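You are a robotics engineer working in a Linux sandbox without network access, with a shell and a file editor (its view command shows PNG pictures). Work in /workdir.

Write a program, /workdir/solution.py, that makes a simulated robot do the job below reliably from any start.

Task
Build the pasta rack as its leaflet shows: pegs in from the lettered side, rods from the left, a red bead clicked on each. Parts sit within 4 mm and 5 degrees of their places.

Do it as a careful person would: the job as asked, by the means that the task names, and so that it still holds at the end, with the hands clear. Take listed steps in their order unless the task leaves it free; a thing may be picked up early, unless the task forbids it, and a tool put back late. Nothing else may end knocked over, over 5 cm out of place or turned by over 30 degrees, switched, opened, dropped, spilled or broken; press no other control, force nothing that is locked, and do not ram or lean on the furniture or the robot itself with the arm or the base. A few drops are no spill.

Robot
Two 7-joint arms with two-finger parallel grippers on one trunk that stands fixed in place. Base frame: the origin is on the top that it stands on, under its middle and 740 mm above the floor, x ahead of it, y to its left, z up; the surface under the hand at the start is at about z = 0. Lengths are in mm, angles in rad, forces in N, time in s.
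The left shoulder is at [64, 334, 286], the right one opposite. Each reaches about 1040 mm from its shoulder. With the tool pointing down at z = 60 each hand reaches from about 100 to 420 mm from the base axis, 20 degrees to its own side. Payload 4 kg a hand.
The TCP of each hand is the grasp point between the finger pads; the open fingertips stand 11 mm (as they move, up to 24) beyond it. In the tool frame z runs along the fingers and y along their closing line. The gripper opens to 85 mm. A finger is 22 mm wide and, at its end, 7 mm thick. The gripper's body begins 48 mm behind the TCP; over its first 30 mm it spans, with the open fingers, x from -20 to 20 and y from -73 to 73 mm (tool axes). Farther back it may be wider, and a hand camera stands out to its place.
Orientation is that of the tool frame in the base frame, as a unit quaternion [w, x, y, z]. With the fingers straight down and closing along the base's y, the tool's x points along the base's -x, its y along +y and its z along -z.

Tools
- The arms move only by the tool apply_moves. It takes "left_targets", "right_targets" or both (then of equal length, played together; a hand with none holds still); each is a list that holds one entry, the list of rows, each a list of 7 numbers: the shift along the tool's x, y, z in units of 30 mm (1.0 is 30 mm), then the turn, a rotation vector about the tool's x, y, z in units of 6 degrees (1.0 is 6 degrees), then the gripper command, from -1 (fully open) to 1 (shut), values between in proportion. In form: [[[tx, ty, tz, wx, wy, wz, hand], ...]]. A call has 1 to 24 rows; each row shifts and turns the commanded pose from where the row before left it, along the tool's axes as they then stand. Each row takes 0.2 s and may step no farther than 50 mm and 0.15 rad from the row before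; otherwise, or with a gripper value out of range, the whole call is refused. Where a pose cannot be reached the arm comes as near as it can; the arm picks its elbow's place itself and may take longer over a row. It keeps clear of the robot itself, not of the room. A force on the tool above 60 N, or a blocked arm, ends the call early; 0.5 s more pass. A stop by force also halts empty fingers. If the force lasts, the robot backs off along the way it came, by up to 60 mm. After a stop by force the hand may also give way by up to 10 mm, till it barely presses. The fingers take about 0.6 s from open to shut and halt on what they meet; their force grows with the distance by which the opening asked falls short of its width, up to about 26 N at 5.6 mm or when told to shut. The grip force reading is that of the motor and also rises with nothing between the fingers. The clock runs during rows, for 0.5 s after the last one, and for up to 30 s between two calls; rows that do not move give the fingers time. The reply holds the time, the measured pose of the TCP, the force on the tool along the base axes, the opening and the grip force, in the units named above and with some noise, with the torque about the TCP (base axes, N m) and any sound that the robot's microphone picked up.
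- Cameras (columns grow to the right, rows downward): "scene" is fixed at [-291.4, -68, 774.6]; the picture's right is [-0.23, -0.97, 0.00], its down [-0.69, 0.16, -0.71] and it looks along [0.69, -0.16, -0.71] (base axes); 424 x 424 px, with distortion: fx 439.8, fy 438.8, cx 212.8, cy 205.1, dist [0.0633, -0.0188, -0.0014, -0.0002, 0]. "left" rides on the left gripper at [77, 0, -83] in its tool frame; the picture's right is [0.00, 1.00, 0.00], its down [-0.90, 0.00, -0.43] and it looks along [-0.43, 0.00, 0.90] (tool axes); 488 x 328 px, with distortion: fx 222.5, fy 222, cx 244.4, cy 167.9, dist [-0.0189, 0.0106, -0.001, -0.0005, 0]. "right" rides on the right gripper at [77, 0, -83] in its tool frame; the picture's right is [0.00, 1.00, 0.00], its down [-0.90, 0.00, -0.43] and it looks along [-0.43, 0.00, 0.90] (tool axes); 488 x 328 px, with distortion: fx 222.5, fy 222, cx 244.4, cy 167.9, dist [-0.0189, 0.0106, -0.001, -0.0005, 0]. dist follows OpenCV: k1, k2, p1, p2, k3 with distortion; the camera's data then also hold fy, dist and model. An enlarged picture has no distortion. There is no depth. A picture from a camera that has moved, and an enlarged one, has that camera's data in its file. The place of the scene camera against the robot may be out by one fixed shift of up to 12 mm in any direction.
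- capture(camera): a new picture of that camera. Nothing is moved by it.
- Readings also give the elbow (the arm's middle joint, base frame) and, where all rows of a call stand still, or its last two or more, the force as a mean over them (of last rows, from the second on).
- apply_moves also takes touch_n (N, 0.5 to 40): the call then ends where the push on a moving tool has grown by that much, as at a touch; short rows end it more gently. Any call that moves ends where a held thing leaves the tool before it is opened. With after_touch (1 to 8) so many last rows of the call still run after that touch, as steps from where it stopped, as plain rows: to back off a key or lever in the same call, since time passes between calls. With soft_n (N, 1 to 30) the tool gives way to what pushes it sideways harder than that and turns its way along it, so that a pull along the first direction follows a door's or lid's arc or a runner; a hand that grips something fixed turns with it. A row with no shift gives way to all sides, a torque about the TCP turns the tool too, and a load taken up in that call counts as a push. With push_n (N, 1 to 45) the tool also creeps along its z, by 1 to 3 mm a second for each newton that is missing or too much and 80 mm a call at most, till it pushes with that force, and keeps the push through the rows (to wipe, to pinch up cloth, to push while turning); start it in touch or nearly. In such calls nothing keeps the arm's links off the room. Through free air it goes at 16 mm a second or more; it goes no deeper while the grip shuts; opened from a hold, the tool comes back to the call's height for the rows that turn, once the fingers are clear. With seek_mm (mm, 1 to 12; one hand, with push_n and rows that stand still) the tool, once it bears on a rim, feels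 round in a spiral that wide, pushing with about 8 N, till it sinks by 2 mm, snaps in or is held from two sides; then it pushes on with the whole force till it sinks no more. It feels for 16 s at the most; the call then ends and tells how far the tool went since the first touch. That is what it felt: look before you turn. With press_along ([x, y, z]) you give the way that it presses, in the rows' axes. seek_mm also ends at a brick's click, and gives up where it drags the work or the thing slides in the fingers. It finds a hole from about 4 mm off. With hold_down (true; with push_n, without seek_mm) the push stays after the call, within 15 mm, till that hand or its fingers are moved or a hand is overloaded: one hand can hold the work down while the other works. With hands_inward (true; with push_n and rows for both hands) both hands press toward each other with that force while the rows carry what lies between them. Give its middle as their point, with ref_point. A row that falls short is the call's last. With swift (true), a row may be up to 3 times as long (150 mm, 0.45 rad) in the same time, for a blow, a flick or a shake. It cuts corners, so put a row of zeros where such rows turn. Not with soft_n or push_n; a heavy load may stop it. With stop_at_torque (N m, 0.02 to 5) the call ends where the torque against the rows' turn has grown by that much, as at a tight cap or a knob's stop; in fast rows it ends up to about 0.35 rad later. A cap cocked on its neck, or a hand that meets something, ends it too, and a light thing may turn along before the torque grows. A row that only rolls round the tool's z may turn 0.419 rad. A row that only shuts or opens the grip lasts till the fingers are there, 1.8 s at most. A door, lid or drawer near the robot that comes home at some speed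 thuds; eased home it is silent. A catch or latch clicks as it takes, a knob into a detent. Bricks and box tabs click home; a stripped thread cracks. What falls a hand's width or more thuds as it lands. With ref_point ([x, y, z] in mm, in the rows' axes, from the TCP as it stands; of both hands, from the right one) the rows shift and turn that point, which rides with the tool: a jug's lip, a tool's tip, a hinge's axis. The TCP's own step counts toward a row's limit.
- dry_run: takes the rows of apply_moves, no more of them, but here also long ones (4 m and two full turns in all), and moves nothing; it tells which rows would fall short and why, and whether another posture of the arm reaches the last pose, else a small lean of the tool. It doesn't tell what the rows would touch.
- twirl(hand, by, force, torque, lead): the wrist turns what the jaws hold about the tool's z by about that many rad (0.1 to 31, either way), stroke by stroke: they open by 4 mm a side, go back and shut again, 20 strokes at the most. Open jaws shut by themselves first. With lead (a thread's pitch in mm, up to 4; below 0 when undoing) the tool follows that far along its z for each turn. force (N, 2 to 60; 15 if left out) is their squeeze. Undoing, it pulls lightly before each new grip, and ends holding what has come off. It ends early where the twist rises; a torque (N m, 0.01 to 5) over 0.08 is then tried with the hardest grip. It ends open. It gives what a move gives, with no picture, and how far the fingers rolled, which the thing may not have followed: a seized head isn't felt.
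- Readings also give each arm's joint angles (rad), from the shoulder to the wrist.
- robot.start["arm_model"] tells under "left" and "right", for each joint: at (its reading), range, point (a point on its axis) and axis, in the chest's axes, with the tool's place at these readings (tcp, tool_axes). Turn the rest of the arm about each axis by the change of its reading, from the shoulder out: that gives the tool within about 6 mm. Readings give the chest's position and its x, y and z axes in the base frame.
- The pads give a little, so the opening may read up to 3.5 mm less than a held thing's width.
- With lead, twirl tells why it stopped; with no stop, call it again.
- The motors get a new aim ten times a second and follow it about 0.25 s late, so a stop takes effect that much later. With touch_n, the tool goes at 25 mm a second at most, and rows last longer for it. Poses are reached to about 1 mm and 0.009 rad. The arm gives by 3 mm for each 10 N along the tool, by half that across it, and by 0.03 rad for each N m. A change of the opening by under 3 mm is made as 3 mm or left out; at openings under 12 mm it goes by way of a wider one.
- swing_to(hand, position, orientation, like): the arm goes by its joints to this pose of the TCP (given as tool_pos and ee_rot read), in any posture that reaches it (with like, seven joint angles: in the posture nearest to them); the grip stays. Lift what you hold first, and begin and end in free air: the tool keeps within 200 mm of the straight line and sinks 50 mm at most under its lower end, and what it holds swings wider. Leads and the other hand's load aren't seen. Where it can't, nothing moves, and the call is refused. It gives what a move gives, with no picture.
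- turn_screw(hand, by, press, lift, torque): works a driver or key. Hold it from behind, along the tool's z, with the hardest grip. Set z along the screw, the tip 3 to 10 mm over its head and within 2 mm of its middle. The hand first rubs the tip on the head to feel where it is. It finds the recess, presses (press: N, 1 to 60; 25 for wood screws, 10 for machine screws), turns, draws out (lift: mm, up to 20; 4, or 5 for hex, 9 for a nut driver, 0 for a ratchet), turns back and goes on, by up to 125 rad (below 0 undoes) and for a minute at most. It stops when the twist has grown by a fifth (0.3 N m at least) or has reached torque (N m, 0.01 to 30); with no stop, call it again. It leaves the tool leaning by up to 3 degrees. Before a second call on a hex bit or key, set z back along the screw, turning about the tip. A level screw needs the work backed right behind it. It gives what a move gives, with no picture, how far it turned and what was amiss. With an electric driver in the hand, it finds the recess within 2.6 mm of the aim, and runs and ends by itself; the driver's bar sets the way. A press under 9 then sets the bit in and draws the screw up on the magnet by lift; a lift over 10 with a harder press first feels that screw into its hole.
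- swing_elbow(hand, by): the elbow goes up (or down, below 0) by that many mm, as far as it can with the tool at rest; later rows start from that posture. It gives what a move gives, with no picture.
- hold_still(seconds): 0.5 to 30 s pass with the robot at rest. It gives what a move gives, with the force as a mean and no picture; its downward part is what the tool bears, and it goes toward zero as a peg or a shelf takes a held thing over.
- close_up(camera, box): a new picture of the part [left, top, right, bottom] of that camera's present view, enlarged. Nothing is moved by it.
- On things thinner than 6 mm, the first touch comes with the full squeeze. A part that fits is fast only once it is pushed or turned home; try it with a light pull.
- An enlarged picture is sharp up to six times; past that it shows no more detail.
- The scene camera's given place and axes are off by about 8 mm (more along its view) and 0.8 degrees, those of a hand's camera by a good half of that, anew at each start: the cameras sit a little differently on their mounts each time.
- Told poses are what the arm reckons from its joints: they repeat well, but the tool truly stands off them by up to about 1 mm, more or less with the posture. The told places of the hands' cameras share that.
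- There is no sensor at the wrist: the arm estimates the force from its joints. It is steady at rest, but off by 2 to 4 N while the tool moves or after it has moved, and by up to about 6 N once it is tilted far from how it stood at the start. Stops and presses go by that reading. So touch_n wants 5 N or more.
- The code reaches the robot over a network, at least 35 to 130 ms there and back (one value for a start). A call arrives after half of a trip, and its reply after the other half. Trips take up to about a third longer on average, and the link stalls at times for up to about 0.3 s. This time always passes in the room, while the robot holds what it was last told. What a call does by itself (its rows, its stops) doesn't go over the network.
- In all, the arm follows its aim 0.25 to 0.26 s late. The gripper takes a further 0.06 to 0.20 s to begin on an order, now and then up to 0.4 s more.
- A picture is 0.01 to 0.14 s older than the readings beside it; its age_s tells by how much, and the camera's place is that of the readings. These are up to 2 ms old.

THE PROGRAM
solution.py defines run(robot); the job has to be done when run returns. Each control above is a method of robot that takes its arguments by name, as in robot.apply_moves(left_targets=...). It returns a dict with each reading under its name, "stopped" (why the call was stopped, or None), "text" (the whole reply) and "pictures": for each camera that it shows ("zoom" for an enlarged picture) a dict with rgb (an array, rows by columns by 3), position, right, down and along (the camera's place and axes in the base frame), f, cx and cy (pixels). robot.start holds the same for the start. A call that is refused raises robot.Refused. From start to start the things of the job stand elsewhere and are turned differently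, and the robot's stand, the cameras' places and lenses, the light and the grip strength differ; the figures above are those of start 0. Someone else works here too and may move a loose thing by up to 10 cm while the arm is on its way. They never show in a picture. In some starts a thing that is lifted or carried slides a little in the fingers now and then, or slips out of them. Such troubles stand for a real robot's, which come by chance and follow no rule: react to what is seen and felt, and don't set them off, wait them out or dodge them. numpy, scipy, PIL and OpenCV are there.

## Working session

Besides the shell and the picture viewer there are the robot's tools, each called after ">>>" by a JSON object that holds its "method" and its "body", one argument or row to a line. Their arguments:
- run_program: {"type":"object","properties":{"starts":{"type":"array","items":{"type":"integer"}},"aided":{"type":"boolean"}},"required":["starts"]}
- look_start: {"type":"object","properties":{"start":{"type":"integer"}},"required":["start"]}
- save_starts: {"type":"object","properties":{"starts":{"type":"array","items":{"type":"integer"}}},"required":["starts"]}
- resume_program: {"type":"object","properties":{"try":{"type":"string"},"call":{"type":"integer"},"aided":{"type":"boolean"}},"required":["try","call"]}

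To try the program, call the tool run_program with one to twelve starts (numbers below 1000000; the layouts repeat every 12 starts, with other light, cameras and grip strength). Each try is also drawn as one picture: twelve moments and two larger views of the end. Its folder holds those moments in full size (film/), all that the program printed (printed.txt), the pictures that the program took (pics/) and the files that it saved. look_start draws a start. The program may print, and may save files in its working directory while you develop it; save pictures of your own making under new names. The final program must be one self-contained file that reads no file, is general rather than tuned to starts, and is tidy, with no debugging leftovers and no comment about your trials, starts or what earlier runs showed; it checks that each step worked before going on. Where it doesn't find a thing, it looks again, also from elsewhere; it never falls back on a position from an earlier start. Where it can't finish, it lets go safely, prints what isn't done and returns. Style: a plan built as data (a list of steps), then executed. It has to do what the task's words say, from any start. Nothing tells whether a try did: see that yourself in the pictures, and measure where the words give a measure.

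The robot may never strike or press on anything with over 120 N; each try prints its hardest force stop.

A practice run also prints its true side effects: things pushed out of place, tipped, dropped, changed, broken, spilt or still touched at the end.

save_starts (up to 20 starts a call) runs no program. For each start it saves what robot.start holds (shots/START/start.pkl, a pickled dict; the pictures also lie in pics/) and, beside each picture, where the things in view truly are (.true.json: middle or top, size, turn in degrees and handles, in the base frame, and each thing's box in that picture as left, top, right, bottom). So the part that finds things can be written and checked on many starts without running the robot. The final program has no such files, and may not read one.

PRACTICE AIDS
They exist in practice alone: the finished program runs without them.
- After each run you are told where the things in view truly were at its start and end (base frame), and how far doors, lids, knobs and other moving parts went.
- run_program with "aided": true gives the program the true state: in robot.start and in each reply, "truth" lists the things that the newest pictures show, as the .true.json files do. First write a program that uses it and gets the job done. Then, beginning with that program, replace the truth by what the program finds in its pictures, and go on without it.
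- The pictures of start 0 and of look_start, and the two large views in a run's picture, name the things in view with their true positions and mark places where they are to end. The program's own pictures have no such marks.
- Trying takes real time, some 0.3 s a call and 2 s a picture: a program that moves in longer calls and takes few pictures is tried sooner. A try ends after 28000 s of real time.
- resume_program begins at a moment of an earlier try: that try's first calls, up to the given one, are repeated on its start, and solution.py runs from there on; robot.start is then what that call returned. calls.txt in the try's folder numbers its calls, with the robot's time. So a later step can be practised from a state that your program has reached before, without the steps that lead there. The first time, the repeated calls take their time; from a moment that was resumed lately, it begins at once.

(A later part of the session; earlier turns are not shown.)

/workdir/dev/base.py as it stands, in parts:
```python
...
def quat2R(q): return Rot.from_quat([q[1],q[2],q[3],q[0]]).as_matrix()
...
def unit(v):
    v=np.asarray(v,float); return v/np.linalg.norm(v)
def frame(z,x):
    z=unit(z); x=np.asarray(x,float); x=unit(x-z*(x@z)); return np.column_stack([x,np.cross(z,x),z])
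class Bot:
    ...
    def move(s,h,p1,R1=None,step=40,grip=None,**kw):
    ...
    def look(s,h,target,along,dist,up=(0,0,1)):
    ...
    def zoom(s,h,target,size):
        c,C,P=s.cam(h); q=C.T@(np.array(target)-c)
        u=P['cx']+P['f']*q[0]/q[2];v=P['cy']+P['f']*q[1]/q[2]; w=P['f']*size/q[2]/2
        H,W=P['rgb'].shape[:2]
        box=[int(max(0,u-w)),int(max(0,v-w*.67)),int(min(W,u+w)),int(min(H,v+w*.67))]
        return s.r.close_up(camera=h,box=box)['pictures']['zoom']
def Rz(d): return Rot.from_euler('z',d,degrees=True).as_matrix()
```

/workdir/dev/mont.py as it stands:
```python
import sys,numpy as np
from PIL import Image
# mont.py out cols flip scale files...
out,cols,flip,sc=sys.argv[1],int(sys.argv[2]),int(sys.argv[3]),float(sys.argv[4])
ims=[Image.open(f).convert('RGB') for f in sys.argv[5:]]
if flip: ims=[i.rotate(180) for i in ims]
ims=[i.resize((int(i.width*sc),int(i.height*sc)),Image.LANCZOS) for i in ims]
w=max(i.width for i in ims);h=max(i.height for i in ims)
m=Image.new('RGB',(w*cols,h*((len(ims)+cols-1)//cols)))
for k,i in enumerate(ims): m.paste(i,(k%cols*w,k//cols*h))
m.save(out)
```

>>> {"method": "run_program", "body": {
  "starts": [5]
}}

```text
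start 5: the program ran to its end; ended at 64 s after 50 calls; force stops 0; side effects: none; picture: runs/004_start5/film.png
truly, at the start (base frame, mm): rack foot middle [284.0, 451.0, 27.0], turned 3.0 degrees; rack post middle [604.0, 25.0, 9.0], turned 52.0 degrees; cross bar middle [331.0, 246.0, 22.0], turned 20.0 degrees; locking peg middle [260.0, -4.0, 8.0], turned -124.0 degrees; rack post middle [398.0, 4.0, 9.0], turned 79.0 degrees; cross bar middle [453.0, -228.0, 22.0], turned 86.0 degrees; locking peg middle [245.0, -162.0, 8.0], turned -111.0 degrees; drying rod middle [199.0, 764.0, 19.0], turned -22.0 degrees; drying rod middle [242.0, 747.0, 19.0], turned -22.0 degrees; drying rod middle [285.0, 730.0, 19.0], turned -22.0 degrees; drying rod middle [328.0, 713.0, 19.0], turned -22.0 degrees; drying rod middle [371.0, 697.0, 19.0], turned -22.0 degrees; end bead middle [249.0, 234.0, 11.0], turned 134.0 degrees; end bead middle [244.0, 116.0, 11.0], turned -106.0 degrees; end bead middle [198.0, 87.0, 11.0], turned -75.0 degrees; leaflet middle [577.0, 377.0, 133.0], turned -94.0 degrees
truly, at the end (base frame, mm): rack foot middle [284.0, 451.0, 27.0], turned 3.0 degrees; rack post middle [604.0, 25.0, 9.0], turned 52.0 degrees; cross bar middle [331.0, 246.0, 22.0], turned 20.0 degrees; locking peg middle [260.0, -4.0, 8.0], turned -124.0 degrees; rack post middle [398.0, 4.0, 9.0], turned 79.0 degrees; cross bar middle [453.0, -228.0, 22.0], turned 86.0 degrees; locking peg middle [245.0, -162.0, 8.0], turned -111.0 degrees; drying rod middle [199.0, 764.0, 19.0], turned -22.0 degrees; drying rod middle [242.0, 747.0, 19.0], turned -22.0 degrees; drying rod middle [285.0, 730.0, 19.0], turned -22.0 degrees; drying rod middle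 [328.0, 713.0, 19.0], turned -22.0 degrees; drying rod middle [371.0, 697.0, 19.0], turned -22.0 degrees; end bead middle [249.0, 234.0, 11.0], turned 134.0 degrees; end bead middle [244.0, 116.0, 11.0], turned -106.0 degrees; end bead middle [198.0, 87.0, 11.0], turned -75.0 degrees; end bead middle [148.0, -5.0, 11.0], turned -121.0 degrees
705.0]
right_tool_pos: [349.6, -200.2, 300.0]
right_ee_rot: [0.0, 0.0, 1.0, 0.002]
right_wrist_force: [-1.3, 0.5, -0.8]
right_moment: [-0.1, -0.03, 0.11]
right_grip_width: 85.1
right_grasp_force: 0.0
right_joint angles: [0.4, 0.044, -0.016, 1.841, -0.002, 1.257, 2.726]
right_elbow: [79.0, -328.0, 706.2]
chest position: [0.0, -0.1, 285.9]
chest axes: [[1.0, -0.0001, 0.0], [0.0001, 1.0, 0.0], [0.0, 0.0, 1.0]]
swing like [1.2000000000000002, 0.044, 0.784, 1.841, -0.002, 1.257, 2.726] 36.9 [350.5, -200.0, 299.5] [0.0, 0.0, 1.0, 0.001] [0.979, 0.037, 0.592, 1.855, -0.023, 1.257, 2.759] [-2.2, -1.1, 0.1] 85.1 None
zero 38.6 [350.5, -200.0, 299.4] [0.0, 0.0, 1.0, 0.001] [0.979, 0.037, 0.59, 1.855, -0.023, 1.257, 2.759] [-2.1, -1.1, 0.1] 85.1 None
zero 40.2 [350.5, -200.0, 299.4] [0.0, 0.0, 1.0, 0.001] [0.979, 0.037, 0.59, 1.855, -0.023, 1.257, 2.759] [-2.2, -1.1, 0.2] 85.1 None
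z+90 41.6 [350.0, -200.7, 209.4] [-0.001, 0.0, 1.0, 0.0] [0.915, 0.155, 0.572, 2.058, -0.103, 0.956, 2.855] [0.5, 0.0, 0.4] 85.1 None
z-90 42.9 [350.3, -200.2, 300.0] [0.001, 0.0, 1.0, 0.001] [0.934, 0.033, 0.541, 1.855, -0.019, 1.257, 2.754] [-0.7, -1.4, -0.3] 85.1 None
z+90 44.2 [349.7, -200.5, 210.0] [-0.001, 0.0, 1.0, 0.0] [0.937, 0.155, 0.599, 2.059, -0.106, 0.958, 2.859] [-0.1, -1.7, 0.9] 85.1 None
z-90 45.5 [349.9, -200.2, 300.2] [0.001, 0.0, 1.0, 0.001] [0.956, 0.031, 0.565, 1.855, -0.019, 1.257, 2.756] [-1.3, -0.8, -0.2] 85.1 None
swing 55.4 [350.1, -200.5, 299.9] [-0.001, 1.0, 0.003, 0.0] [0.696, 0.038, 0.297, 1.848, -0.014, 1.257, -0.391] [-1.6, -0.7, -1.4] 85.1 None
grip 1 57.3 [350.1, -200.5, 299.8] [-0.001, 1.0, 0.0, 0.0] [0.696, 0.038, 0.295, 1.848, -0.014, 1.257, -0.396] [-1.0, -1.6, -0.3] 0.0 None
23.0
grip 0.9 58.5 [350.1, -200.5, 299.7] [-0.001, 1.0, 0.0, 0.0] [0.696, 0.038, 0.295, 1.848, -0.014, 1.257, -0.396] [-1.0, -1.5, -0.3] 4.0 None
0.0
grip 0.5 59.5 [350.1, -200.5, 299.7] [-0.001, 1.0, 0.0, 0.0] [0.696, 0.038, 0.295, 1.848, -0.014, 1.257, -0.396] [-1.0, -1.5, -0.3] 20.9 None
0.2
grip 0 60.7 [350.1, -200.5, 299.7] [-0.001, 1.0, 0.0, 0.0] [0.696, 0.038, 0.295, 1.848, -0.014, 1.257, -0.396] [-1.0, -1.5, -0.3] 42.8 None
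0.0
grip -0.5 61.9 [350.2, -200.3, 299.5] [-0.001, 1.0, 0.0, 0.0] [0.696, 0.038, 0.295, 1.848, -0.014, 1.257, -0.396] [-1.0, -1.5, -0.4] 64.1 None
0.0
grip -1 63.2 [350.1, -200.3, 299.5] [-0.001, 1.0, 0.0, 0.0] [0.696, 0.038, 0.295, 1.848, -0.014, 1.257, -0.396] [-0.9, -1.6, -0.3] 84.8 None
0.1
dict_keys(['stopped', 'text', 'taken', 'pictures']) taken
```

```bash
cd /workdir; cat runs/004_start5/printed.txt | cut -c1-900;  python3 dev/mont.py /tmp/m.png 3 0 1 $(ls runs/004_start5/pics/*zoom*.png)
```

```text
start 0.0 [375.7, 21.1, 339.7] [0.0, 0.0, 1.0, 0.0] [0.857, 0.386, 0.033, 1.267, -0.012, 1.487, 2.316] [0.0, 0.0, 0.0] 85.1 None
zero 0.8 [375.7, 21.1, 339.6] [0.0, 0.0, 1.0, 0.0] [0.857, 0.386, 0.033, 1.269, -0.012, 1.487, 2.316] [0.0, 0.0, 0.0] 85.1 None
zero 1.6 [375.7, 21.1, 339.7] [0.0, 0.0, 1.0, 0.0] [0.857, 0.386, 0.033, 1.269, -0.012, 1.487, 2.316] [0.0, 0.0, 0.0] 85.1 None
zero 2.6 [375.7, 21.1, 339.6] [0.0, 0.0, 1.0, 0.0] [0.857, 0.386, 0.033, 1.269, -0.012, 1.487, 2.316] [-0.1, 0.0, 0.0] 85.1 None
x+0.3 3.5 [375.7, 21.1, 339.6] [0.0, 0.0, 1.0, 0.0] [0.857, 0.386, 0.033, 1.269, -0.012, 1.487, 2.316] [0.0, 0.0, 0.0] 85.1 None
x+0.3 4.3 [375.7, 21.1, 339.6] [0.0, 0.0, 1.0, 0.0] [0.857, 0.386, 0.033, 1.269, -0.012, 1.487, 2.316] [-0.1, 0.1, 0.0] 85.1 None
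x+0.3 5.2 [376.5, 21.2, 339.9] [0.0, 0.0, 1.0, 0.0] [0.855, 0.389, 0.033, 1.265, -0.012, 1.489, 2.316] [-1.2, -1.7, 0.0] 85.1 None
x+0.3 6.0 [376.5, 21.1, 339.9] [0.0, 0.0, 1.0, 0.0] [0.855, 0.389, 0.033, 1.265, -0.012, 1.489, 2.316] [-1.2, -1.7, 0.0] 85.1 None
x-0.3 6.9 [376.5, 21.1, 339.9] [0.0, 0.0, 1.0, 0.0] [0.855, 0.389, 0.033, 1.265, -0.012, 1.489, 2.316] [-1.2, -1.7, -0.1] 85.1 None
x-0.3 7.7 [376.5, 21.1, 339.9] [0.0, 0.0, 1.0, 0.0] [0.855, 0.389, 0.033, 1.265, -0.012, 1.489, 2.316] [-1.1, -1.7, 0.0] 85.1 None
x-0.3 8.6 [375.5, 20.8, 339.6] [0.0, 0.0, 1.0, 0.0] [0.857, 0.386, 0.033, 1.269, -0.012, 1.487, 2.316] [-0.4, -1.1, -0.6] 85.1 None
x-0.3 9.4 [375.6, 20.8, 339.7] [0.0, 0.0, 1.0, 0.0] [0.857, 0.386, 0.033, 1.269, -0.012, 1.487, 2.316] [-0.4, -1.0, -0.5] 85.1 None
y+0.3 10.2 [375.6, 20.8, 339.7] [0.0, 0.0, 1.0, 0.0] [0.857, 0.386, 0.033, 1.269, -0.012, 1.487, 2.316] [-0.4, -1.0, -0.6] 85.1 None
y+0.3 11.1 [375.1, 21.6, 339.8] [0.0, 0.0, 1.0, 0.0] [0.859, 0.387, 0.031, 1.267, -0.012, 1.489, 2.313] [-0.9, -1.6, 0.2] 85.1 None
y+0.3 11.9 [375.1, 21.5, 339.6] [0.0, 0.0, 1.0, 0.0] [0.859, 0.387, 0.031, 1.267, -0.012, 1.487, 2.314] [-0.8, -1.6, 0.1] 85.1 None
y+0.3 12.8 [376.0, 22.1, 339.8] [0.0, 0.001, 1.0, 0.0] [0.857, 0.389, 0.031, 1.264, -0.012, 1.489, 2.314] [-1.2, -1.7, 1.3] 85.1 None
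y-120 14.2 [375.9, -98.3, 339.9] [0.001, 0.0, 1.0, 0.002] [0.67, 0.192, 0.052, 1.538, -0.012, 1.41, 2.524] [-0.9, -1.2, 1.9] 85.1 None
hold 15.8 [375.7, -97.6, 339.8] [0.0, 0.0, 1.0, 0.0] [0.674, 0.195, 0.052, 1.534, -0.009, 1.414, 2.52] [-1.4, 0.1, 0.8] 85.1 None
zero 16.7 [375.7, -97.6, 339.8] [0.0, 0.0, 1.0, 0.0] [0.674, 0.194, 0.052, 1.534, -0.009, 1.414, 2.52] [-1.3, 0.1, 0.8] 85.1 None
y+120 18.3 [375.5, 22.7, 339.7] [0.0, 0.0, 1.0, -0.001] [0.853, 0.391, 0.021, 1.262, -0.007, 1.491, 2.309] [-0.9, -0.2, 0.7] 85.1 None
hold 19.9 [375.6, 22.2, 339.8] [0.0, 0.0, 1.0, 0.0] [0.852, 0.389, 0.021, 1.264, -0.007, 1.489, 2.311] [-0.8, -0.2, 0.7] 85.1 None
zero 20.8 [375.6, 22.2, 339.7] [0.0, 0.0, 1.0, 0.0] [0.852, 0.389, 0.021, 1.264, -0.007, 1.489, 2.311] [-0.8, -0.2, 0.7] 85.1 None
y-120 22.4 [375.2, -98.0, 339.8] [0.0, 0.001, 1.0, 0.001] [0.663, 0.192, 0.042, 1.538, -0.009, 1.412, 2.519] [-1.0, -0.7, -0.2] 85.1 None
hold 24.0 [375.2, -97.5, 339.7] [0.0, 0.0, 1.0, 0.0] [0.665, 0.194, 0.042, 1.536, -0.007, 1.414, 2.517] [-0.7, -1.0, -0.5] 85.1 None
zero 24.8 [375.2, -97.5, 339.7] [0.0, 0.0, 1.0, 0.0] [0.665, 0.194, 0.042, 1.536, -0.007, 1.414, 2.517] [-0.8, -1.0, -0.4] 85.1 None
y+120 26.4 [375.7, 22.1, 339.8] [0.0, 0.0, 1.0, -0.001] [0.852, 0.389, 0.021, 1.264, -0.007, 1.491, 2.309] [-0.7, -1.1, -0.1] 85.1 None
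hold 28.1 [375.6, 22.3, 339.6] [0.0, 0.0, 1.0, 0.0] [0.85, 0.389, 0.019, 1.265, -0.007, 1.489, 2.309] [-0.7, -0.7, -0.1] 85.1 None
zero 28.9 [375.6, 22.3, 339.5] [0.0, 0.0, 1.0, 0.0] [0.85, 0.389, 0.019, 1.265, -0.007, 1.489, 2.309] [-0.8, -0.7, -0.1] 85.1 None
z+90 30.2 [376.0, 22.2, 249.4] [0.0, 0.001, 1.0, -0.001] [0.834, 0.438, -0.003, 1.484, 0.003, 1.222, 2.302] [0.2, -0.1, 0.9] 85.1 None
z-90 31.4 [375.1, 22.3, 340.1] [0.0, 0.0, 1.0, 0.0] [0.848, 0.387, 0.016, 1.265, -0.005, 1.489, 2.307] [-0.7, -0.9, -1.1] 85.1 None
{'stopped': None, 'text': 'right hand would fall short: row 3 (row 3: the arm would meet the other arm; short by 604.0 mm and 0.0 rad; no clear posture reaches the last pose from here)', 'right hand would fall short': 'row 3 (row 3: the arm would meet the other arm; short by 604.0 mm and 0.0 rad; no clear posture reaches the last pose from here)', 'pictures': {}}
{'stopped': None, 'text': 'every row is in reach', 'every row is in reach': '', 'pictures': {}}
swing 34.0 [349.6, -200.2, 300.0] [0.0, 0.0, 1.0, 0.002] [0.4, 0.044, -0.016, 1.841, -0.002, 1.257, 2.726] [-1.3, 0.5, -0.8] 85.1 None
clock: 34.0
left_tool_pos: [374.4, 467.5, 352.3]
left_ee_rot: [0.0, 0.001, 1.0, 0.0]
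left_wrist_force: [-0.1, 0.2, 0.0]
left_moment: [-0.03, 0.0, 0.01]
left_grip_width: 85.1
left_grasp_force: 0.0
left_joint angles: [-0.019, 0.07, 0.435, 1.646, -0.03, 1.433, -2.684]
left_elbow: [91.6, 336.9, 705.0]
right_tool_pos: [349.6, -200.2, 300.0]
right_ee_rot: [0.0, 0.0, 1.0, 0.002]
right_wrist_force: [-1.3, 0.5, -0.8]
right_moment: [-0.1, -0.03, 0.11]
right_grip_width: 85.1
right_grasp_force: 0.0
right_joint angles: [0.4, 0.044, -0.016, 1.841, -0.002, 1.257, 2.726]
right_elbow: [79.0, -328.0, 706.2]
chest position: [0.0, -0.1, 285.9]
chest axes: [[1.0, -0.0001, 0.0], [0.0001, 1.0, 0.0], [0.0, 0.0, 1.0]]
swing like [1.2000000000000002, 0.044, 0.784, 1.841, -0.002, 1.257, 2.726] 36.9 [350.5, -200.0, 299.5] [0.0, 0.0, 1.0, 0.001] [0.979, 0.037, 0.592, 1.855, -0.023, 1.257, 2.759] [-2.2, -1.1, 0.1] 85.1 None
zero 38.6 [350.5, -200.0, 299.4] [0.0, 0.0, 1.0, 0.001] [0.979, 0.037, 0.59, 1.855, -0.023, 1.257, 2.759] [-2.1, -1.1, 0.1] 85.1 None
zero 40.2 [350.5, -200.0, 299.4] [0.0, 0.0, 1.0, 0.001] [0.979, 0.037, 0.59, 1.855, -0.023, 1.257, 2.759] [-2.2, -1.1, 0.2] 85.1 None
z+90 41.6 [350.0, -200.7, 209.4] [-0.001, 0.0, 1.0, 0.0] [0.915, 0.155, 0.572, 2.058, -0.103, 0.956, 2.855] [0.5, 0.0, 0.4] 85.1 None
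z-90 42.9 [350.3, -200.2, 300.0] [0.001, 0.0, 1.0, 0.001] [0.934, 0.033, 0.541, 1.855, -0.019, 1.257, 2.754] [-0.7, -1.4, -0.3] 85.1 None
z+90 44.2 [349.7, -200.5, 210.0] [-0.001, 0.0, 1.0, 0.0] [0.937, 0.155, 0.599, 2.059, -0.106, 0.958, 2.859] [-0.1, -1.7, 0.9] 85.1 None
z-90 45.5 [349.9, -200.2, 300.2] [0.001, 0.0, 1.0, 0.001] [0.956, 0.031, 0.565, 1.855, -0.019, 1.257, 2.756] [-1.3, -0.8, -0.2] 85.1 None
swing 55.4 [350.1, -200.5, 299.9] [-0.001, 1.0, 0.003, 0.0] [0.696, 0.038, 0.297, 1.848, -0.014, 1.257, -0.391] [-1.6, -0.7, -1.4] 85.1 None
grip 1 57.3 [350.1, -200.5, 299.8] [-0.001, 1.0, 0.0, 0.0] [0.696, 0.038, 0.295, 1.848, -0.014, 1.257, -0.396] [-1.0, -1.6, -0.3] 0.0 None
23.0
grip 0.9 58.5 [350.1, -200.5, 299.7] [-0.001, 1.0, 0.0, 0.0] [0.696, 0.038, 0.295, 1.848, -0.014, 1.257, -0.396] [-1.0, -1.5, -0.3] 4.0 None
0.0
grip 0.5 59.5 [350.1, -200.5, 299.7] [-0.001, 1.0, 0.0, 0.0] [0.696, 0.038, 0.295, 1.848, -0.014, 1.257, -0.396] [-1.0, -1.5, -0.3] 20.9 None
0.2
grip 0 60.7 [350.1, -200.5, 299.7] [-0.001, 1.0, 0.0, 0.0] [0.696, 0.038, 0.295, 1.848, -0.014, 1.257, -0.396] [-1.0, -1.5, -0.3] 42.8 None
0.0
grip -0.5 61.9 [350.2, -200.3, 299.5] [-0.001, 1.0, 0.0, 0.0] [0.696, 0.038, 0.295, 1.848, -0.014, 1.257, -0.396] [-1.0, -1.5, -0.4] 64.1 None
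0.0
grip -1 63.2 [350.1, -200.3, 299.5] [-0.001, 1.0, 0.0, 0.0] [0.696, 0.038, 0.295, 1.848, -0.014, 1.257, -0.396] [-0.9, -1.6, -0.3] 84.8 None
0.1
dict_keys(['stopped', 'text', 'taken', 'pictures']) taken
```

View /tmp/m.png

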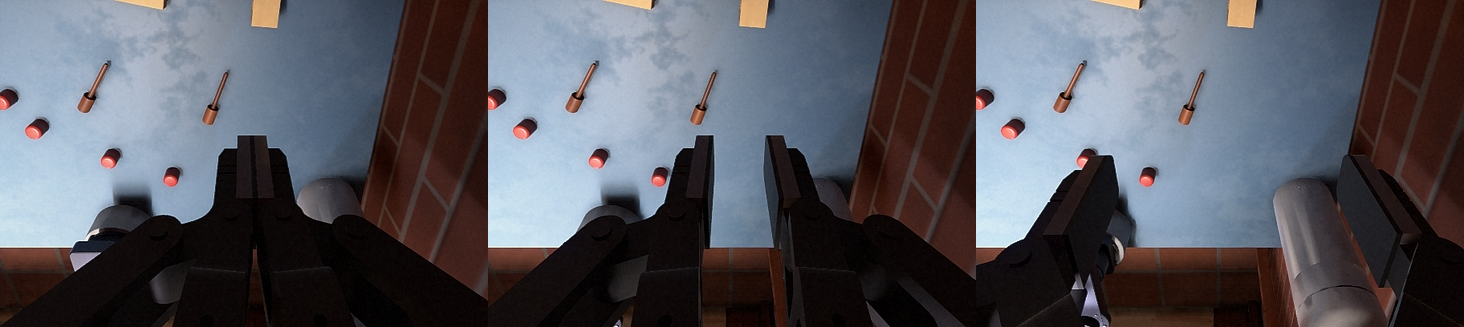

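```bash
cd /workdir; cat > dev/ortho0.py <<'EOF'
import pickle,sys,json
sys.path.insert(0,'dev')
from base import *
def proj(P,X):
    C=np.column_stack([P['right'],P['down'],P['along']]); q=(X-P['position'])@C
    x=q[...,0]/q[...,2];y=q[...,1]/q[...,2];r2=x*x+y*y
    k1,k2,p1,p2,k3=P['dist']; s=1+k1*r2+k2*r2*r2
    u=P['f']*(x*s+2*p1*x*y+p2*(r2+2*x*x))+P['cx'];v=P['fy']*(y*s+2*p2*x*y+p1*(r2+2*y*y))+P['cy']
    bad=(q[...,2]<10)|(r2>2.5); u[bad]=-99
    return u.astype('f4'),v.astype('f4')
S=4
xs=np.arange(1100,-300,-S);ys=np.arange(1050,-950,-S)
X=np.stack(np.broadcast_arrays(xs[:,None],ys[None,:],0.),-1)
ims=[]
for i in range(12):
    d=pickle.load(open(f'shots/{i}/start.pkl','rb'))
    out=np.zeros(X.shape,np.uint8)
    for c in ['scene','left','right']:
        P=d['pictures'][c];u,v=proj(P,X);H,W=P['rgb'].shape[:2]
        im=cv2.remap(P['rgb'],u,v,cv2.INTER_LINEAR);ok=(u>0)&(u<W-1)&(v>0)&(v<H-1)
        if c!='scene': ok&=(v<215)|((abs(u-244)<70)&(v<290))
        out[ok]=im[ok]
    px=lambda x,y:(int((1050-y)/S),int((1100-x)/S))
    for p in [(0,0),(60,330),(60,-330)]: cv2.circle(out,px(*p),50//S,(0,255,0),1)
    for x in range(0,1001,200): cv2.line(out,px(x,1050),px(x,1000),(255,255,0),1)
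    cv2.putText(out,str(i),(5,20),0,.7,(255,255,0),2)
    ims.append(out)
cv2.imwrite('/tmp/m.png',np.vstack([np.hstack(ims[r*4:r*4+4]) for r in range(3)])[...,::-1])
EOF
python3 dev/ortho0.py
```

```text
(no output)
```

View /tmp/m.png

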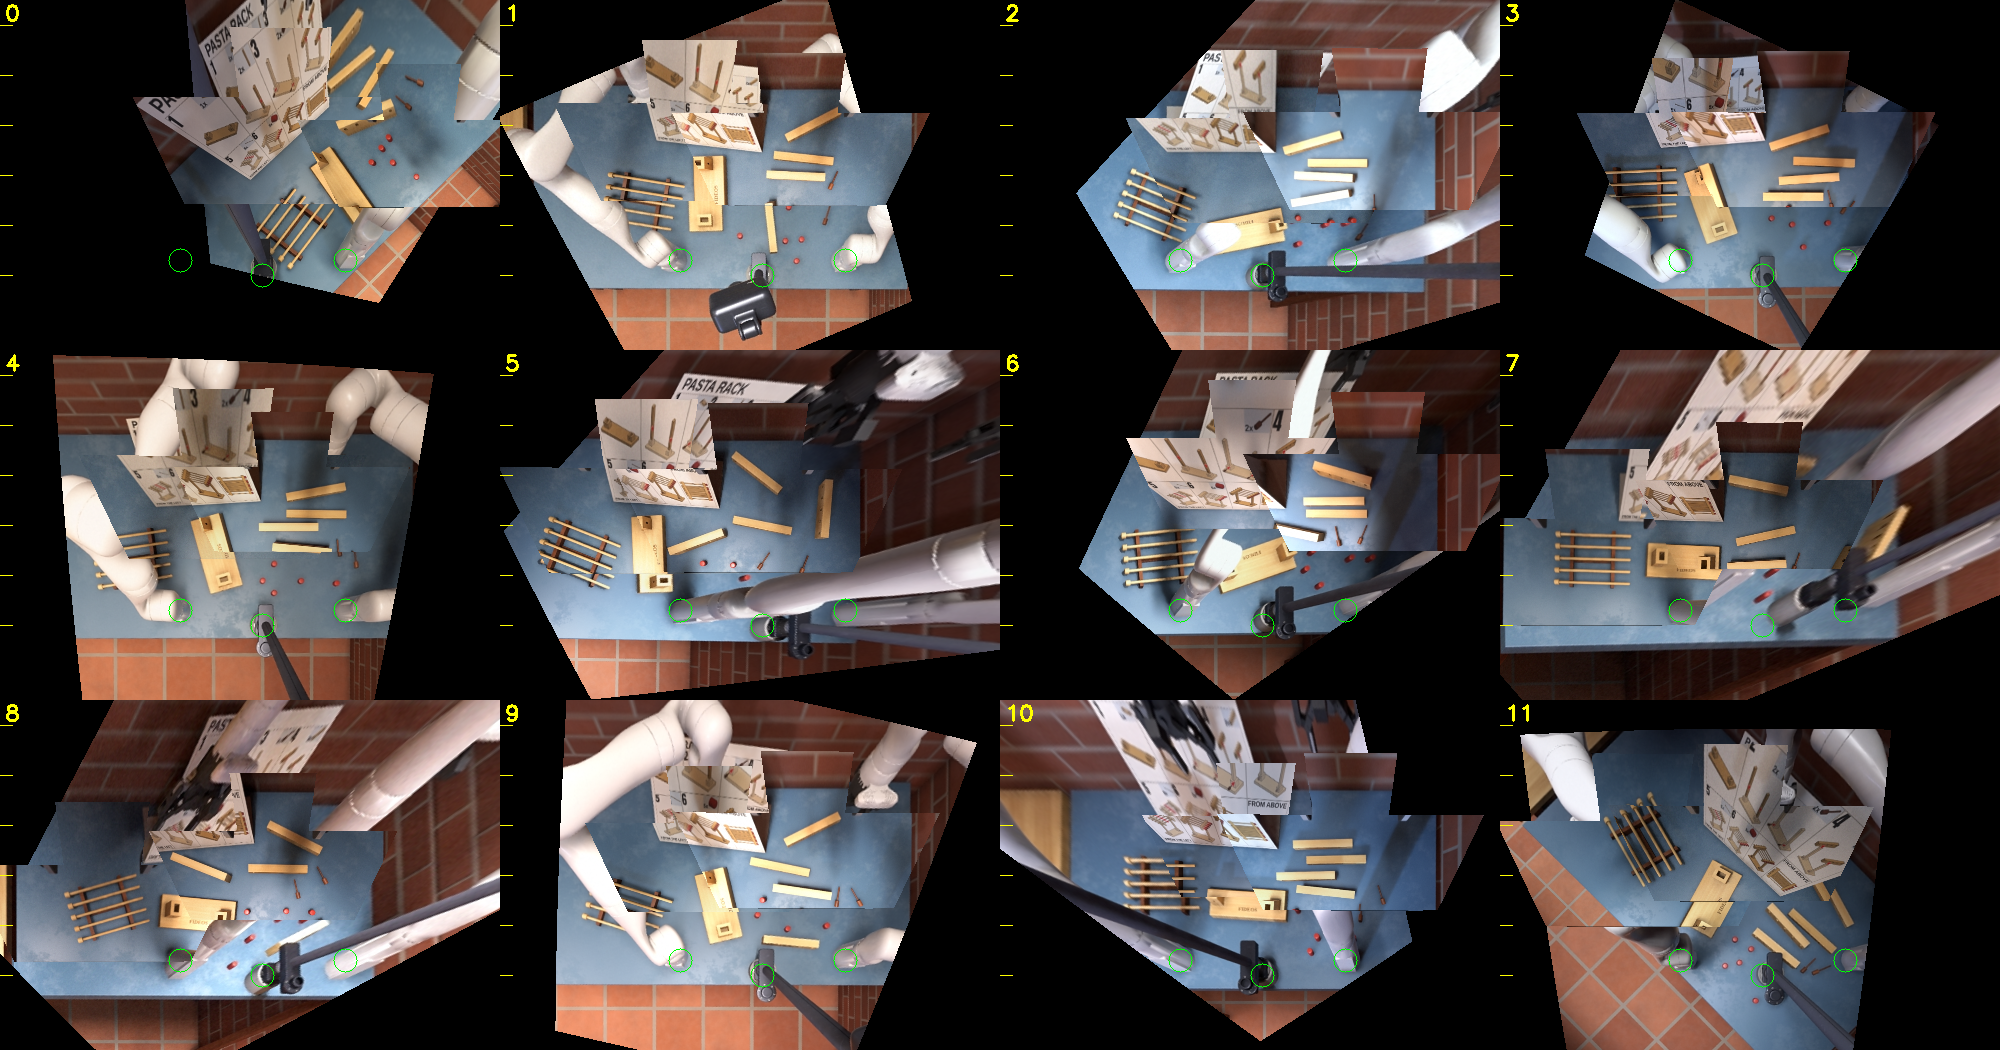

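```bash
cd /workdir; cat dev/base.py > solution.py; cat >> solution.py <<'EOF'
import time
def run(robot):
    b=Bot(robot)
    data=[]
    def keep(tag,h,P): data.append((tag,h,P,{k:v for k,v in b.last.items() if k not in('pictures','text')}))
    t=time.time()
    D=frame([0,0,-1],[-1,0,0])
    b.move('left',[330,250,300],D)
    print('t',time.time()-t)
    b.look('right',[330,250,420],[0,1,-0.0],520)
    for tag,R,g in [('side',D,-1),('front_open',Rz(90)@D,-1),('front20',Rz(90)@D,0.5)]:
        b.move('left',[330,250,300],R,grip=g)
        t=time.time()
        keep(tag,'right',b.zoom('right',[330,250,440],600))
        keep(tag+'z','right',b.zoom('right',[330,250,350],260))
        print('t2',time.time()-t)
    b.move('left',[330,450,400],D,grip=-1)
    b.look('right',[0,0,150],[-1,.6,-.8],420); keep('pole','right',robot.capture(camera='right')['pictures']['right'])
    b.move('right',[330,-200,400],D)
    F=lambda x,y,z: np.array([283,58,0])+Rz(-94)@np.array([x,y,z])
    for h in ['right','left']:
        for k,(al,up,dist,tx) in enumerate([([0,0,-1],[1,0,0],330,0),([0.5,0,-1],[1,0,0],300,0),([0,0,-1],[0,1 if h=='right' else -1,0],330,0),([.3,.5,-1],[0,1,0],230,105),([.3,-.5,-1],[0,-1,0],230,-105),([.7,0,-1],[1,0,0],200,105),([.7,0,-1],[1,0,0],200,-105),([0,0,-1],[1,0,0],180,105),([0,0,-1],[1,0,0],180,-105)]):
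            b.look(h,F(tx,0,30),al,dist,up=up)
            b.last=robot.hold_still(seconds=0.5)
            keep('foot%d'%k,h,b.zoom(h,F(tx,0,30),400 if tx==0 else 130))
            if k==0: keep('full',h,robot.capture(camera=h)['pictures'][h])
        b.move(h,[330,-250 if h=='right' else 400,400],D)
    pickle.dump((robot.start,data),open('data.pkl','wb'))
EOF
```

```text
(no output)
```

>>> {"method": "run_program", "body": {
  "starts": [10]
}}

```text
start 10: the program ran to its end; ended at 100 s after 74 calls; force stops 0; side effects: none; picture: runs/005_start10/film.png
truly, at the start (base frame, mm): rack foot middle [283.0, 58.0, 27.0], turned -94.0 degrees; rack post middle [521.0, -237.0, 9.0], turned 92.0 degrees; cross bar middle [393.0, -183.0, 22.0], turned 2.0 degrees; locking peg middle [249.0, -380.0, 8.0], turned -95.0 degrees; rack post middle [460.0, -289.0, 9.0], turned 92.0 degrees; cross bar middle [334.0, -255.0, 22.0], turned -6.0 degrees; locking peg middle [324.0, -465.0, 8.0], turned -72.0 degrees; drying rod middle [257.0, 393.0, 19.0], turned 0.0 degrees; drying rod middle [303.0, 392.0, 19.0], turned 0.0 degrees; drying rod middle [349.0, 392.0, 19.0], turned 0.0 degrees; drying rod middle [395.0, 392.0, 19.0], turned 0.0 degrees; drying rod middle [441.0, 392.0, 19.0], turned 0.0 degrees; end bead middle [257.0, -128.0, 11.0], turned -57.0 degrees; end bead middle [88.0, -181.0, 11.0], turned -26.0 degrees; end bead middle [146.0, -208.0, 11.0], turned -114.0 degrees; end bead middle [142.0, -350.0, 11.0], turned -123.0 degrees
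truly, at the end (base frame, mm): rack foot middle [283.0, 58.0, 27.0], turned -94.0 degrees; rack post middle [521.0, -237.0, 9.0], turned 92.0 degrees; cross bar middle [393.0, -183.0, 22.0], turned 2.0 degrees; locking peg middle [249.0, -380.0, 8.0], turned -95.0 degrees; rack post middle [460.0, -289.0, 9.0], turned 92.0 degrees; cross bar middle [334.0, -255.0, 22.0], turned -6.0 degrees; locking peg middle [324.0, -465.0, 8.0], turned -72.0 degrees; drying rod middle [257.0, 393.0, 19.0], turned 0.0 degrees; drying rod middle [303.0, 392.0, 19.0], turned 0.0 degrees; drying rod middle [349.0, 392.0, 19.0], turned 0.0 degrees; drying rod middle [395.0, 392.0, 19.0], turned 0.0 degrees; drying rod middle [441.0, 392.0, 19.0], turned 0.0 degrees; end bead middle [257.0, -128.0, 11.0], turned -57.0 degrees; end bead middle [88.0, -181.0, 11.0], turned -26.0 degrees; end bead middle [146.0, -208.0, 11.0], turned -114.0 degrees; end bead middle [133.0, -302.0, 11.0], turned 43.0 degrees
left at [329.2 250.2 300.2] err [-0.8  0.2  0.2] rot err [ 0.34 -0.23  0.11]
t 0.8599474430084229
right at [ 330.3 -162.   454. ] err [ 0.3  -0.04  0.16] rot err [ 0.01 -0.1  -0.29]
left at [329.9 249.9 299.9] err [-0.1 -0.1 -0.1] rot err [0.   0.   0.11]
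t2 1.0345003604888916
left at [329.6 250.4 300. ] err [-0.4  0.4  0. ] rot err [ 0.08  0.08 -0.32]
t2 0.6915404796600342
left at [330.5 249.7 299.9] err [ 0.5 -0.3 -0.1] rot err [ 0.16 -0.    0.32]
t2 0.7060143947601318
left at [329.3 449.9 400.1] err [-0.7 -0.1  0.1] rot err [ 0.23  0.34 -0.23]
right at [ 240.7 -135.5  384.6] err [ 36.53 -13.    30.23] rot err [13.42 -9.45 12.34]
right at [ 330.4 -200.2  399.6] err [ 0.4 -0.2 -0.4] rot err [0.23 0.46 0.34]
right at [316.1  58.5 251.8] err [-0.74  0.5  -0.16] rot err [ 0.16 -0.28 -0.2 ]
right at [227.7  57.6 217.3] err [ 0.28 -0.4   0.48] rot err [-0.12 -0.04 -0.11]
right at [283.4  91.3 252.4] err [ 0.4  -0.54  0.44] rot err [-0.08 -0.22 -0.02]
right at [239.8 -68.4 148.8] err [-0.07  0.51 -0.55] rot err [-0.03 -0.1   0.12]
right at [253.9 184.8 149.3] err [-0.62 -0.11 -0.05] rot err [-0.05 -0.02 -0.1 ]
right at [249.4 -46.7 125.1] err [-1.26  0.04  0.36] rot err [-0.34 -0.23  0.03]
right at [265.7 162.7 122.6] err [ 0.39 -0.04 -2.14] rot err [0.36 0.35 0.2 ]
right at [310.  -46.6 102.2] err [0.49 0.14 0.24] rot err [-0.26  0.08 -0.41]
right at [323.7 163.  100.8] err [-0.46  0.26 -1.16] rot err [ 0.3   0.19 -0.28]
right at [ 328.1 -249.9  400.5] err [-1.9  0.1  0.5] rot err [-0.34  0.23  0.  ]
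left at [316.8  59.8 250.5] err [-0.04  1.8  -1.46] rot err [-0.4  -0.39 -0.32]
left at [227.8  56.7 216.9] err [ 0.38 -1.3   0.08] rot err [0.23 0.3  0.23]
left at [231.9  54.6 219.3] err [-51.1   30.44 -32.66] rot err [ 18.19 -19.29 -81.73]
left at [233.5  50.9 217.4] err [ -6.37 119.81  68.05] rot err [-13.26  13.53  92.78]
left at [254.4 178.5 153.6] err [-0.12 -6.41  4.25] rot err [ 0.68  0.54 -3.38]
left at [253.8 122.1 146.6] err [  3.14 168.84  21.86] rot err [-4.06 -3.77 64.94]
left at [265.5 163.2 125.7] err [0.19 0.46 0.96] rot err [-0.02 -0.11 -0.23]
left at [288.6  55.3 112.6] err [-20.91 102.04  10.64] rot err [  0.17 -16.86   0.28]
left at [323.5 163.  102.1] err [-0.66  0.26  0.14] rot err [ 0.39  0.08 -0.15]
left at [330.6 399.4 400.5] err [ 0.6 -0.6  0.5] rot err [0.11 0.46 0.  ]
```

```bash
cd /workdir; ls runs/005_start10; cat runs/005_start10/printed.txt | head -12
```

```text
calls.txt
data.pkl
film
film.png
pics
printed.txt
solution.py
left at [329.2 250.2 300.2] err [-0.8  0.2  0.2] rot err [ 0.34 -0.23  0.11]
t 0.8599474430084229
right at [ 330.3 -162.   454. ] err [ 0.3  -0.04  0.16] rot err [ 0.01 -0.1  -0.29]
left at [329.9 249.9 299.9] err [-0.1 -0.1 -0.1] rot err [0.   0.   0.11]
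t2 1.0345003604888916
left at [329.6 250.4 300. ] err [-0.4  0.4  0. ] rot err [ 0.08  0.08 -0.32]
t2 0.6915404796600342
left at [330.5 249.7 299.9] err [ 0.5 -0.3 -0.1] rot err [ 0.16 -0.    0.32]
t2 0.7060143947601318
left at [329.3 449.9 400.1] err [-0.7 -0.1  0.1] rot err [ 0.23  0.34 -0.23]
right at [ 240.7 -135.5  384.6] err [ 36.53 -13.    30.23] rot err [13.42 -9.45 12.34]
right at [ 330.4 -200.2  399.6] err [ 0.4 -0.2 -0.4] rot err [0.23 0.46 0.34]
```

```bash
cd /workdir; cat > dev/handgrid.py <<'EOF'
import pickle,sys
sys.path.insert(0,'dev')
from base import *
st,data=pickle.load(open('runs/005_start10/data.pkl','rb'))
ims=[]
for tag,h,P,r in data[:6]:
    C=np.column_stack([P['right'],P['down'],P['along']])
    z=tag.endswith('z'); S=0.4 if z else 0.9
    top=450 if z else 700
    xs=330+(np.arange(620)-310)*S; zs=top-np.arange(480)*S
    X=np.stack(np.broadcast_arrays(xs[None,:],250.,zs[:,None]),-1)
    q=(X-P['position'])@C
    im=cv2.remap(P['rgb'],(P['f']*q[...,0]/q[...,2]+P['cx']).astype('f4'),(P['f']*q[...,1]/q[...,2]+P['cy']).astype('f4'),cv2.INTER_CUBIC)
    im=(255*(im/255.)**.55).astype(np.uint8)
    st_=20 if z else 50
    for a in range(-300,301,st_):
        u=int(310+a/S); cv2.line(im,(u,0),(u,480),(0,255,0) if a else (255,255,0),1); cv2.putText(im,str(a),(u+1,12),0,.35,(255,255,255),1)
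    for a in range(-40 if z else -50,401,st_):
        v=int((top-300-a)/S); cv2.line(im,(0,v),(620,v),(0,255,0) if a else (255,255,0),1); cv2.putText(im,str(a),(1,v-2),0,.35,(255,255,255),1)
    ims.append(im)
cv2.imwrite('/tmp/m.png',np.vstack([np.hstack(ims[0::2]),np.hstack(ims[1::2])])[...,::-1])
cv2.imwrite('/tmp/p.png',data[6][2]['rgb'][...,::-1])
EOF
python3 dev/handgrid.py
```

```text
(no output)
```

View /tmp/m.png

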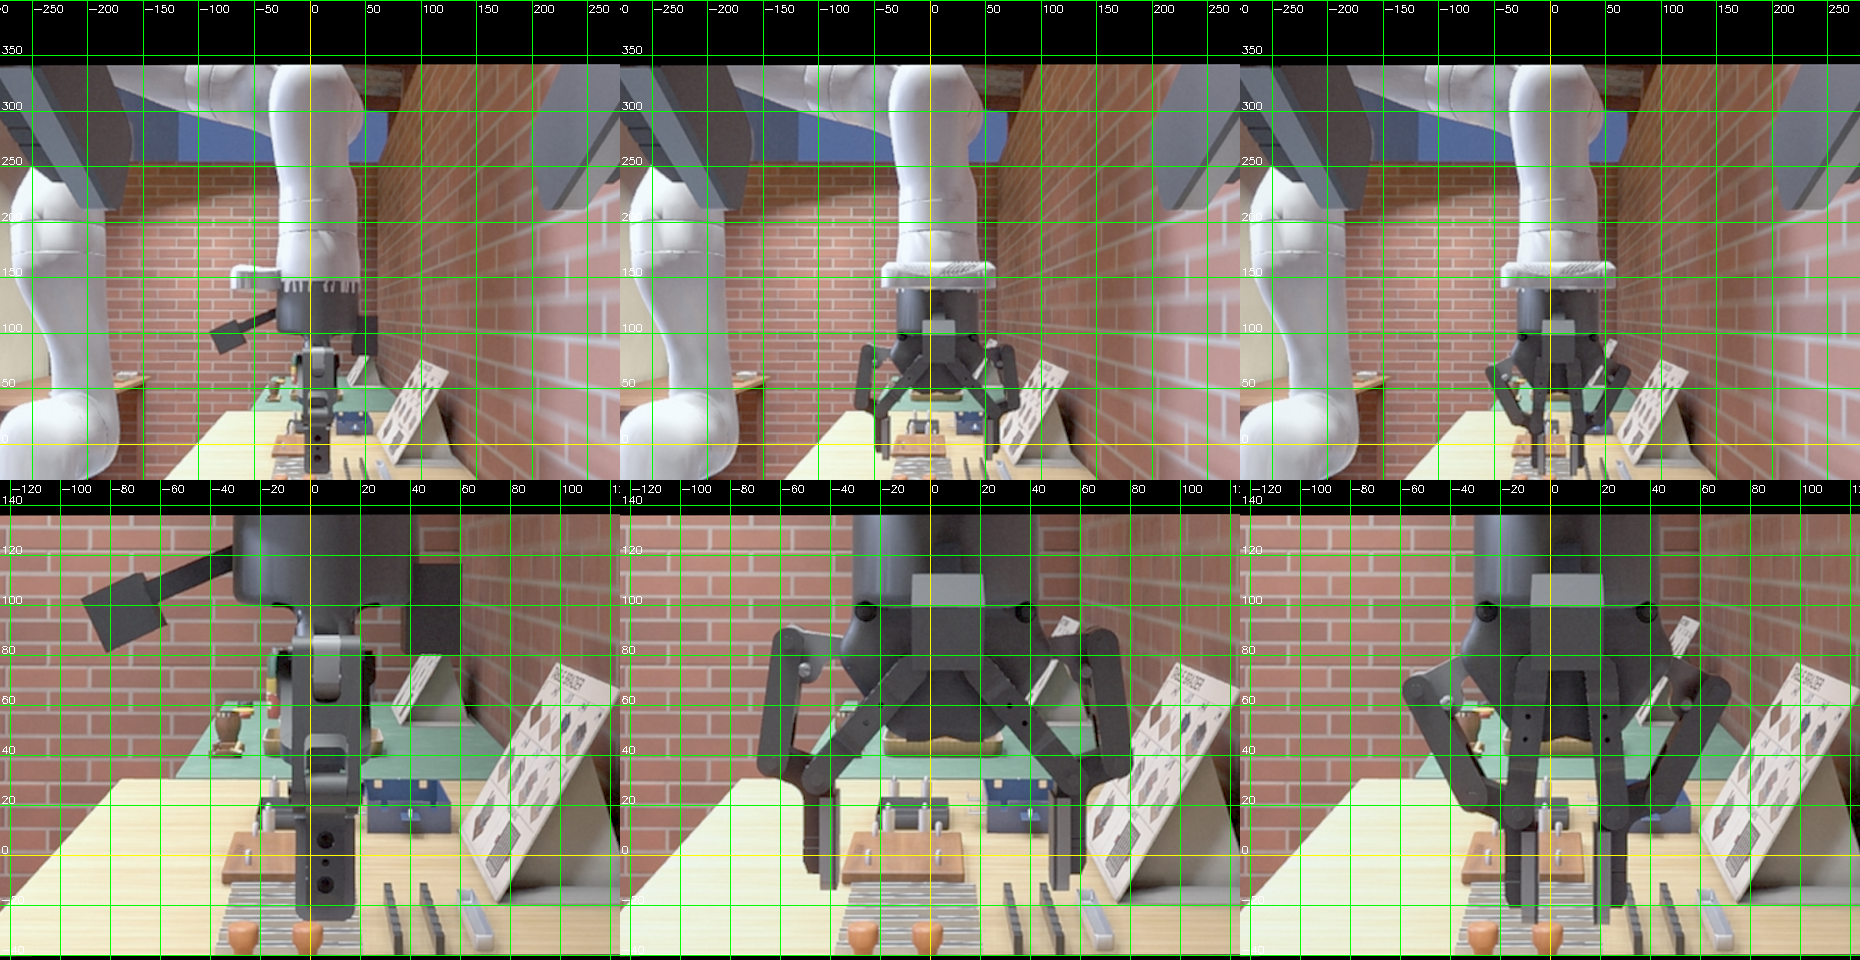

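```bash
cd /workdir; python3 - <<'EOF'
import pickle,sys
sys.path.insert(0,'dev')
from base import *
st,data=pickle.load(open('runs/005_start10/data.pkl','rb'))
def fk(m,q):
    T=np.eye(4)
    for a,p,d in zip(m['axis'],m['point'],np.array(q)-m['at']):
        R=Rot.from_rotvec(unit(a)*d).as_matrix();M=np.eye(4);M[:3,:3]=R;M[:3,3]=p-R@p;T=T@M
    return T[:3,:3]@m['tcp']+T[:3,3]+st['chest position'],T[:3,:3]@np.array(m['tool_axes']).T
for tag,h,P,r in data[6:]:
    p0=np.array(r[h+'_tool_pos']);R0=quat2R(r[h+'_ee_rot'])
    p,R=fk(st['arm_model'][h],r[h+'_joint angles'])
    print(tag,h,P['f'],R0.T@(P['position']-p0),(R0.T@P['along']).round(3).tolist(),(R0.T@P['right']).round(3).tolist(),'fk',p-p0,np.degrees(Rot.from_matrix(R0.T@R).as_rotvec()))
EOF
python3 -c "
import pickle,numpy as np,cv2
st,data=pickle.load(open('/workdir/runs/005_start10/data.pkl','rb'))
ims=[cv2.resize(d[2]['rgb'],(488,327)) for d in data[6:18]]
cv2.imwrite('/tmp/m.png',np.vstack([np.hstack(ims[r*4:r*4+4]) for r in range(3)])[...,::-1])"
```

```text
pole right 222.5 [ 77.84   0.21 -83.32] [-0.43, -0.002, 0.903] [-0.001, 1.0, 0.002] fk [0.06 0.08 0.  ] [ 0.04  0.03 -0.04]
foot0 right 398.5 [ 76.22  -0.79 -82.92] [-0.43, 0.001, 0.903] [0.0, 1.0, -0.001] fk [ 0.43 -0.1   0.68] [-0.09  0.   -0.04]
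full right 222.5 [ 76.22  -0.79 -82.92] [-0.43, 0.001, 0.903] [0.0, 1.0, -0.001] fk [ 0.43 -0.1   0.68] [-0.09  0.   -0.04]
foot1 right 362.3 [ 76.39  -0.66 -82.83] [-0.431, -0.001, 0.903] [-0.002, 1.0, -0.0] fk [-0.03  0.47  0.88] [-0.08 -0.03  0.04]
foot2 right 398.5 [ 77.39  -0.14 -82.47] [-0.431, -0.001, 0.903] [-0.001, 1.0, 0.0] fk [ 0.32 -0.03  0.06] [ 0.02 -0.01  0.08]
foot3 right 852.7 [ 77.97  -0.15 -82.89] [-0.43, -0.002, 0.903] [-0.002, 1.0, 0.001] fk [-0.14  0.6   0.66] [ 0.11 -0.14 -0.05]
foot4 right 853.0 [ 75.62   0.59 -82.49] [-0.43, 0.0, 0.903] [-0.002, 1.0, -0.001] fk [-0.06 -0.31 -0.16] [-0.04 -0.03 -0.01]
foot5 right 746.4 [ 76.28  -1.15 -82.72] [-0.429, 0.001, 0.903] [-0.0, 1.0, -0.001] fk [-0.33 -0.63 -0.15] [-0.    0.08 -0.13]
foot6 right 746.4 [ 76.38  -0.78 -82.51] [-0.431, -0.0, 0.903] [-0.001, 1.0, -0.0] fk [ 0.04 -0.39  0.27] [ 0.01 -0.01  0.  ]
foot7 right 670.8 [ 76.24  -0.88 -83.13] [-0.429, 0.001, 0.903] [0.0, 1.0, -0.001] fk [ 0.53 -0.06  0.33] [-0.02 -0.   -0.02]
foot8 right 670.4 [ 76.45  -1.07 -82.72] [-0.431, 0.0, 0.902] [0.0, 1.0, -0.0] fk [-0.16 -0.45 -0.11] [ 0.03 -0.02 -0.07]
foot0 left 396.3 [ 75.82   0.01 -82.77] [-0.429, 0.002, 0.903] [-0.0, 1.0, -0.003] fk [-0.38 -0.34  0.03] [-0.09  0.12  0.05]
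full left 222.5 [ 75.82   0.01 -82.77] [-0.429, 0.002, 0.903] [-0.0, 1.0, -0.003] fk [-0.38 -0.34  0.03] [-0.09  0.12  0.05]
foot1 left 360.3 [ 76.22   0.07 -82.02] [-0.431, 0.001, 0.902] [0.0, 1.0, -0.001] fk [-0.    0.09 -0.2 ] [-0.06 -0.03 -0.07]
foot2 left 362.2 [ 76.22   0.31 -82.46] [-0.43, -0.001, 0.903] [-0.002, 1.0, -0.0] fk [-0.09 -0.42  0.14] [0.08 0.06 0.07]
foot3 left 1113.2 [ 76.35   0.09 -82.48] [-0.429, -0.001, 0.903] [-0.001, 1.0, 0.001] fk [-0.43 -0.55  0.06] [ 0.09  0.09 -0.03]
foot4 left 859.4 [ 77.42   0.34 -81.86] [-0.431, -0.001, 0.902] [-0.002, 1.0, -0.0] fk [ 0.42  0.91 -0.17] [-0.12  0.11  0.08]
foot5 left 1021.4 [ 76.94   0.54 -81.95] [-0.431, -0.001, 0.902] [0.0, 1.0, 0.002] fk [ 0.4  -0.13  0.05] [ 0.1  -0.07 -0.15]
foot6 left 746.8 [ 76.21   0.3  -82.22] [-0.429, -0.001, 0.904] [-0.002, 1.0, 0.0] fk [ 0.38  0.09 -0.02] [-0.03 -0.    0.1 ]
foot7 left 680.5 [ 76.22   0.17 -82.55] [-0.43, 0.002, 0.903] [0.0, 1.0, -0.002] fk [ 0.18 -0.06 -0.08] [-0.07  0.   -0.07]
foot8 left 670.4 [ 76.09   0.02 -82.61] [-0.43, 0.002, 0.903] [-0.0, 1.0, -0.002] fk [-0.25 -0.04  0.13] [-0.07  0.04 -0.01]
```

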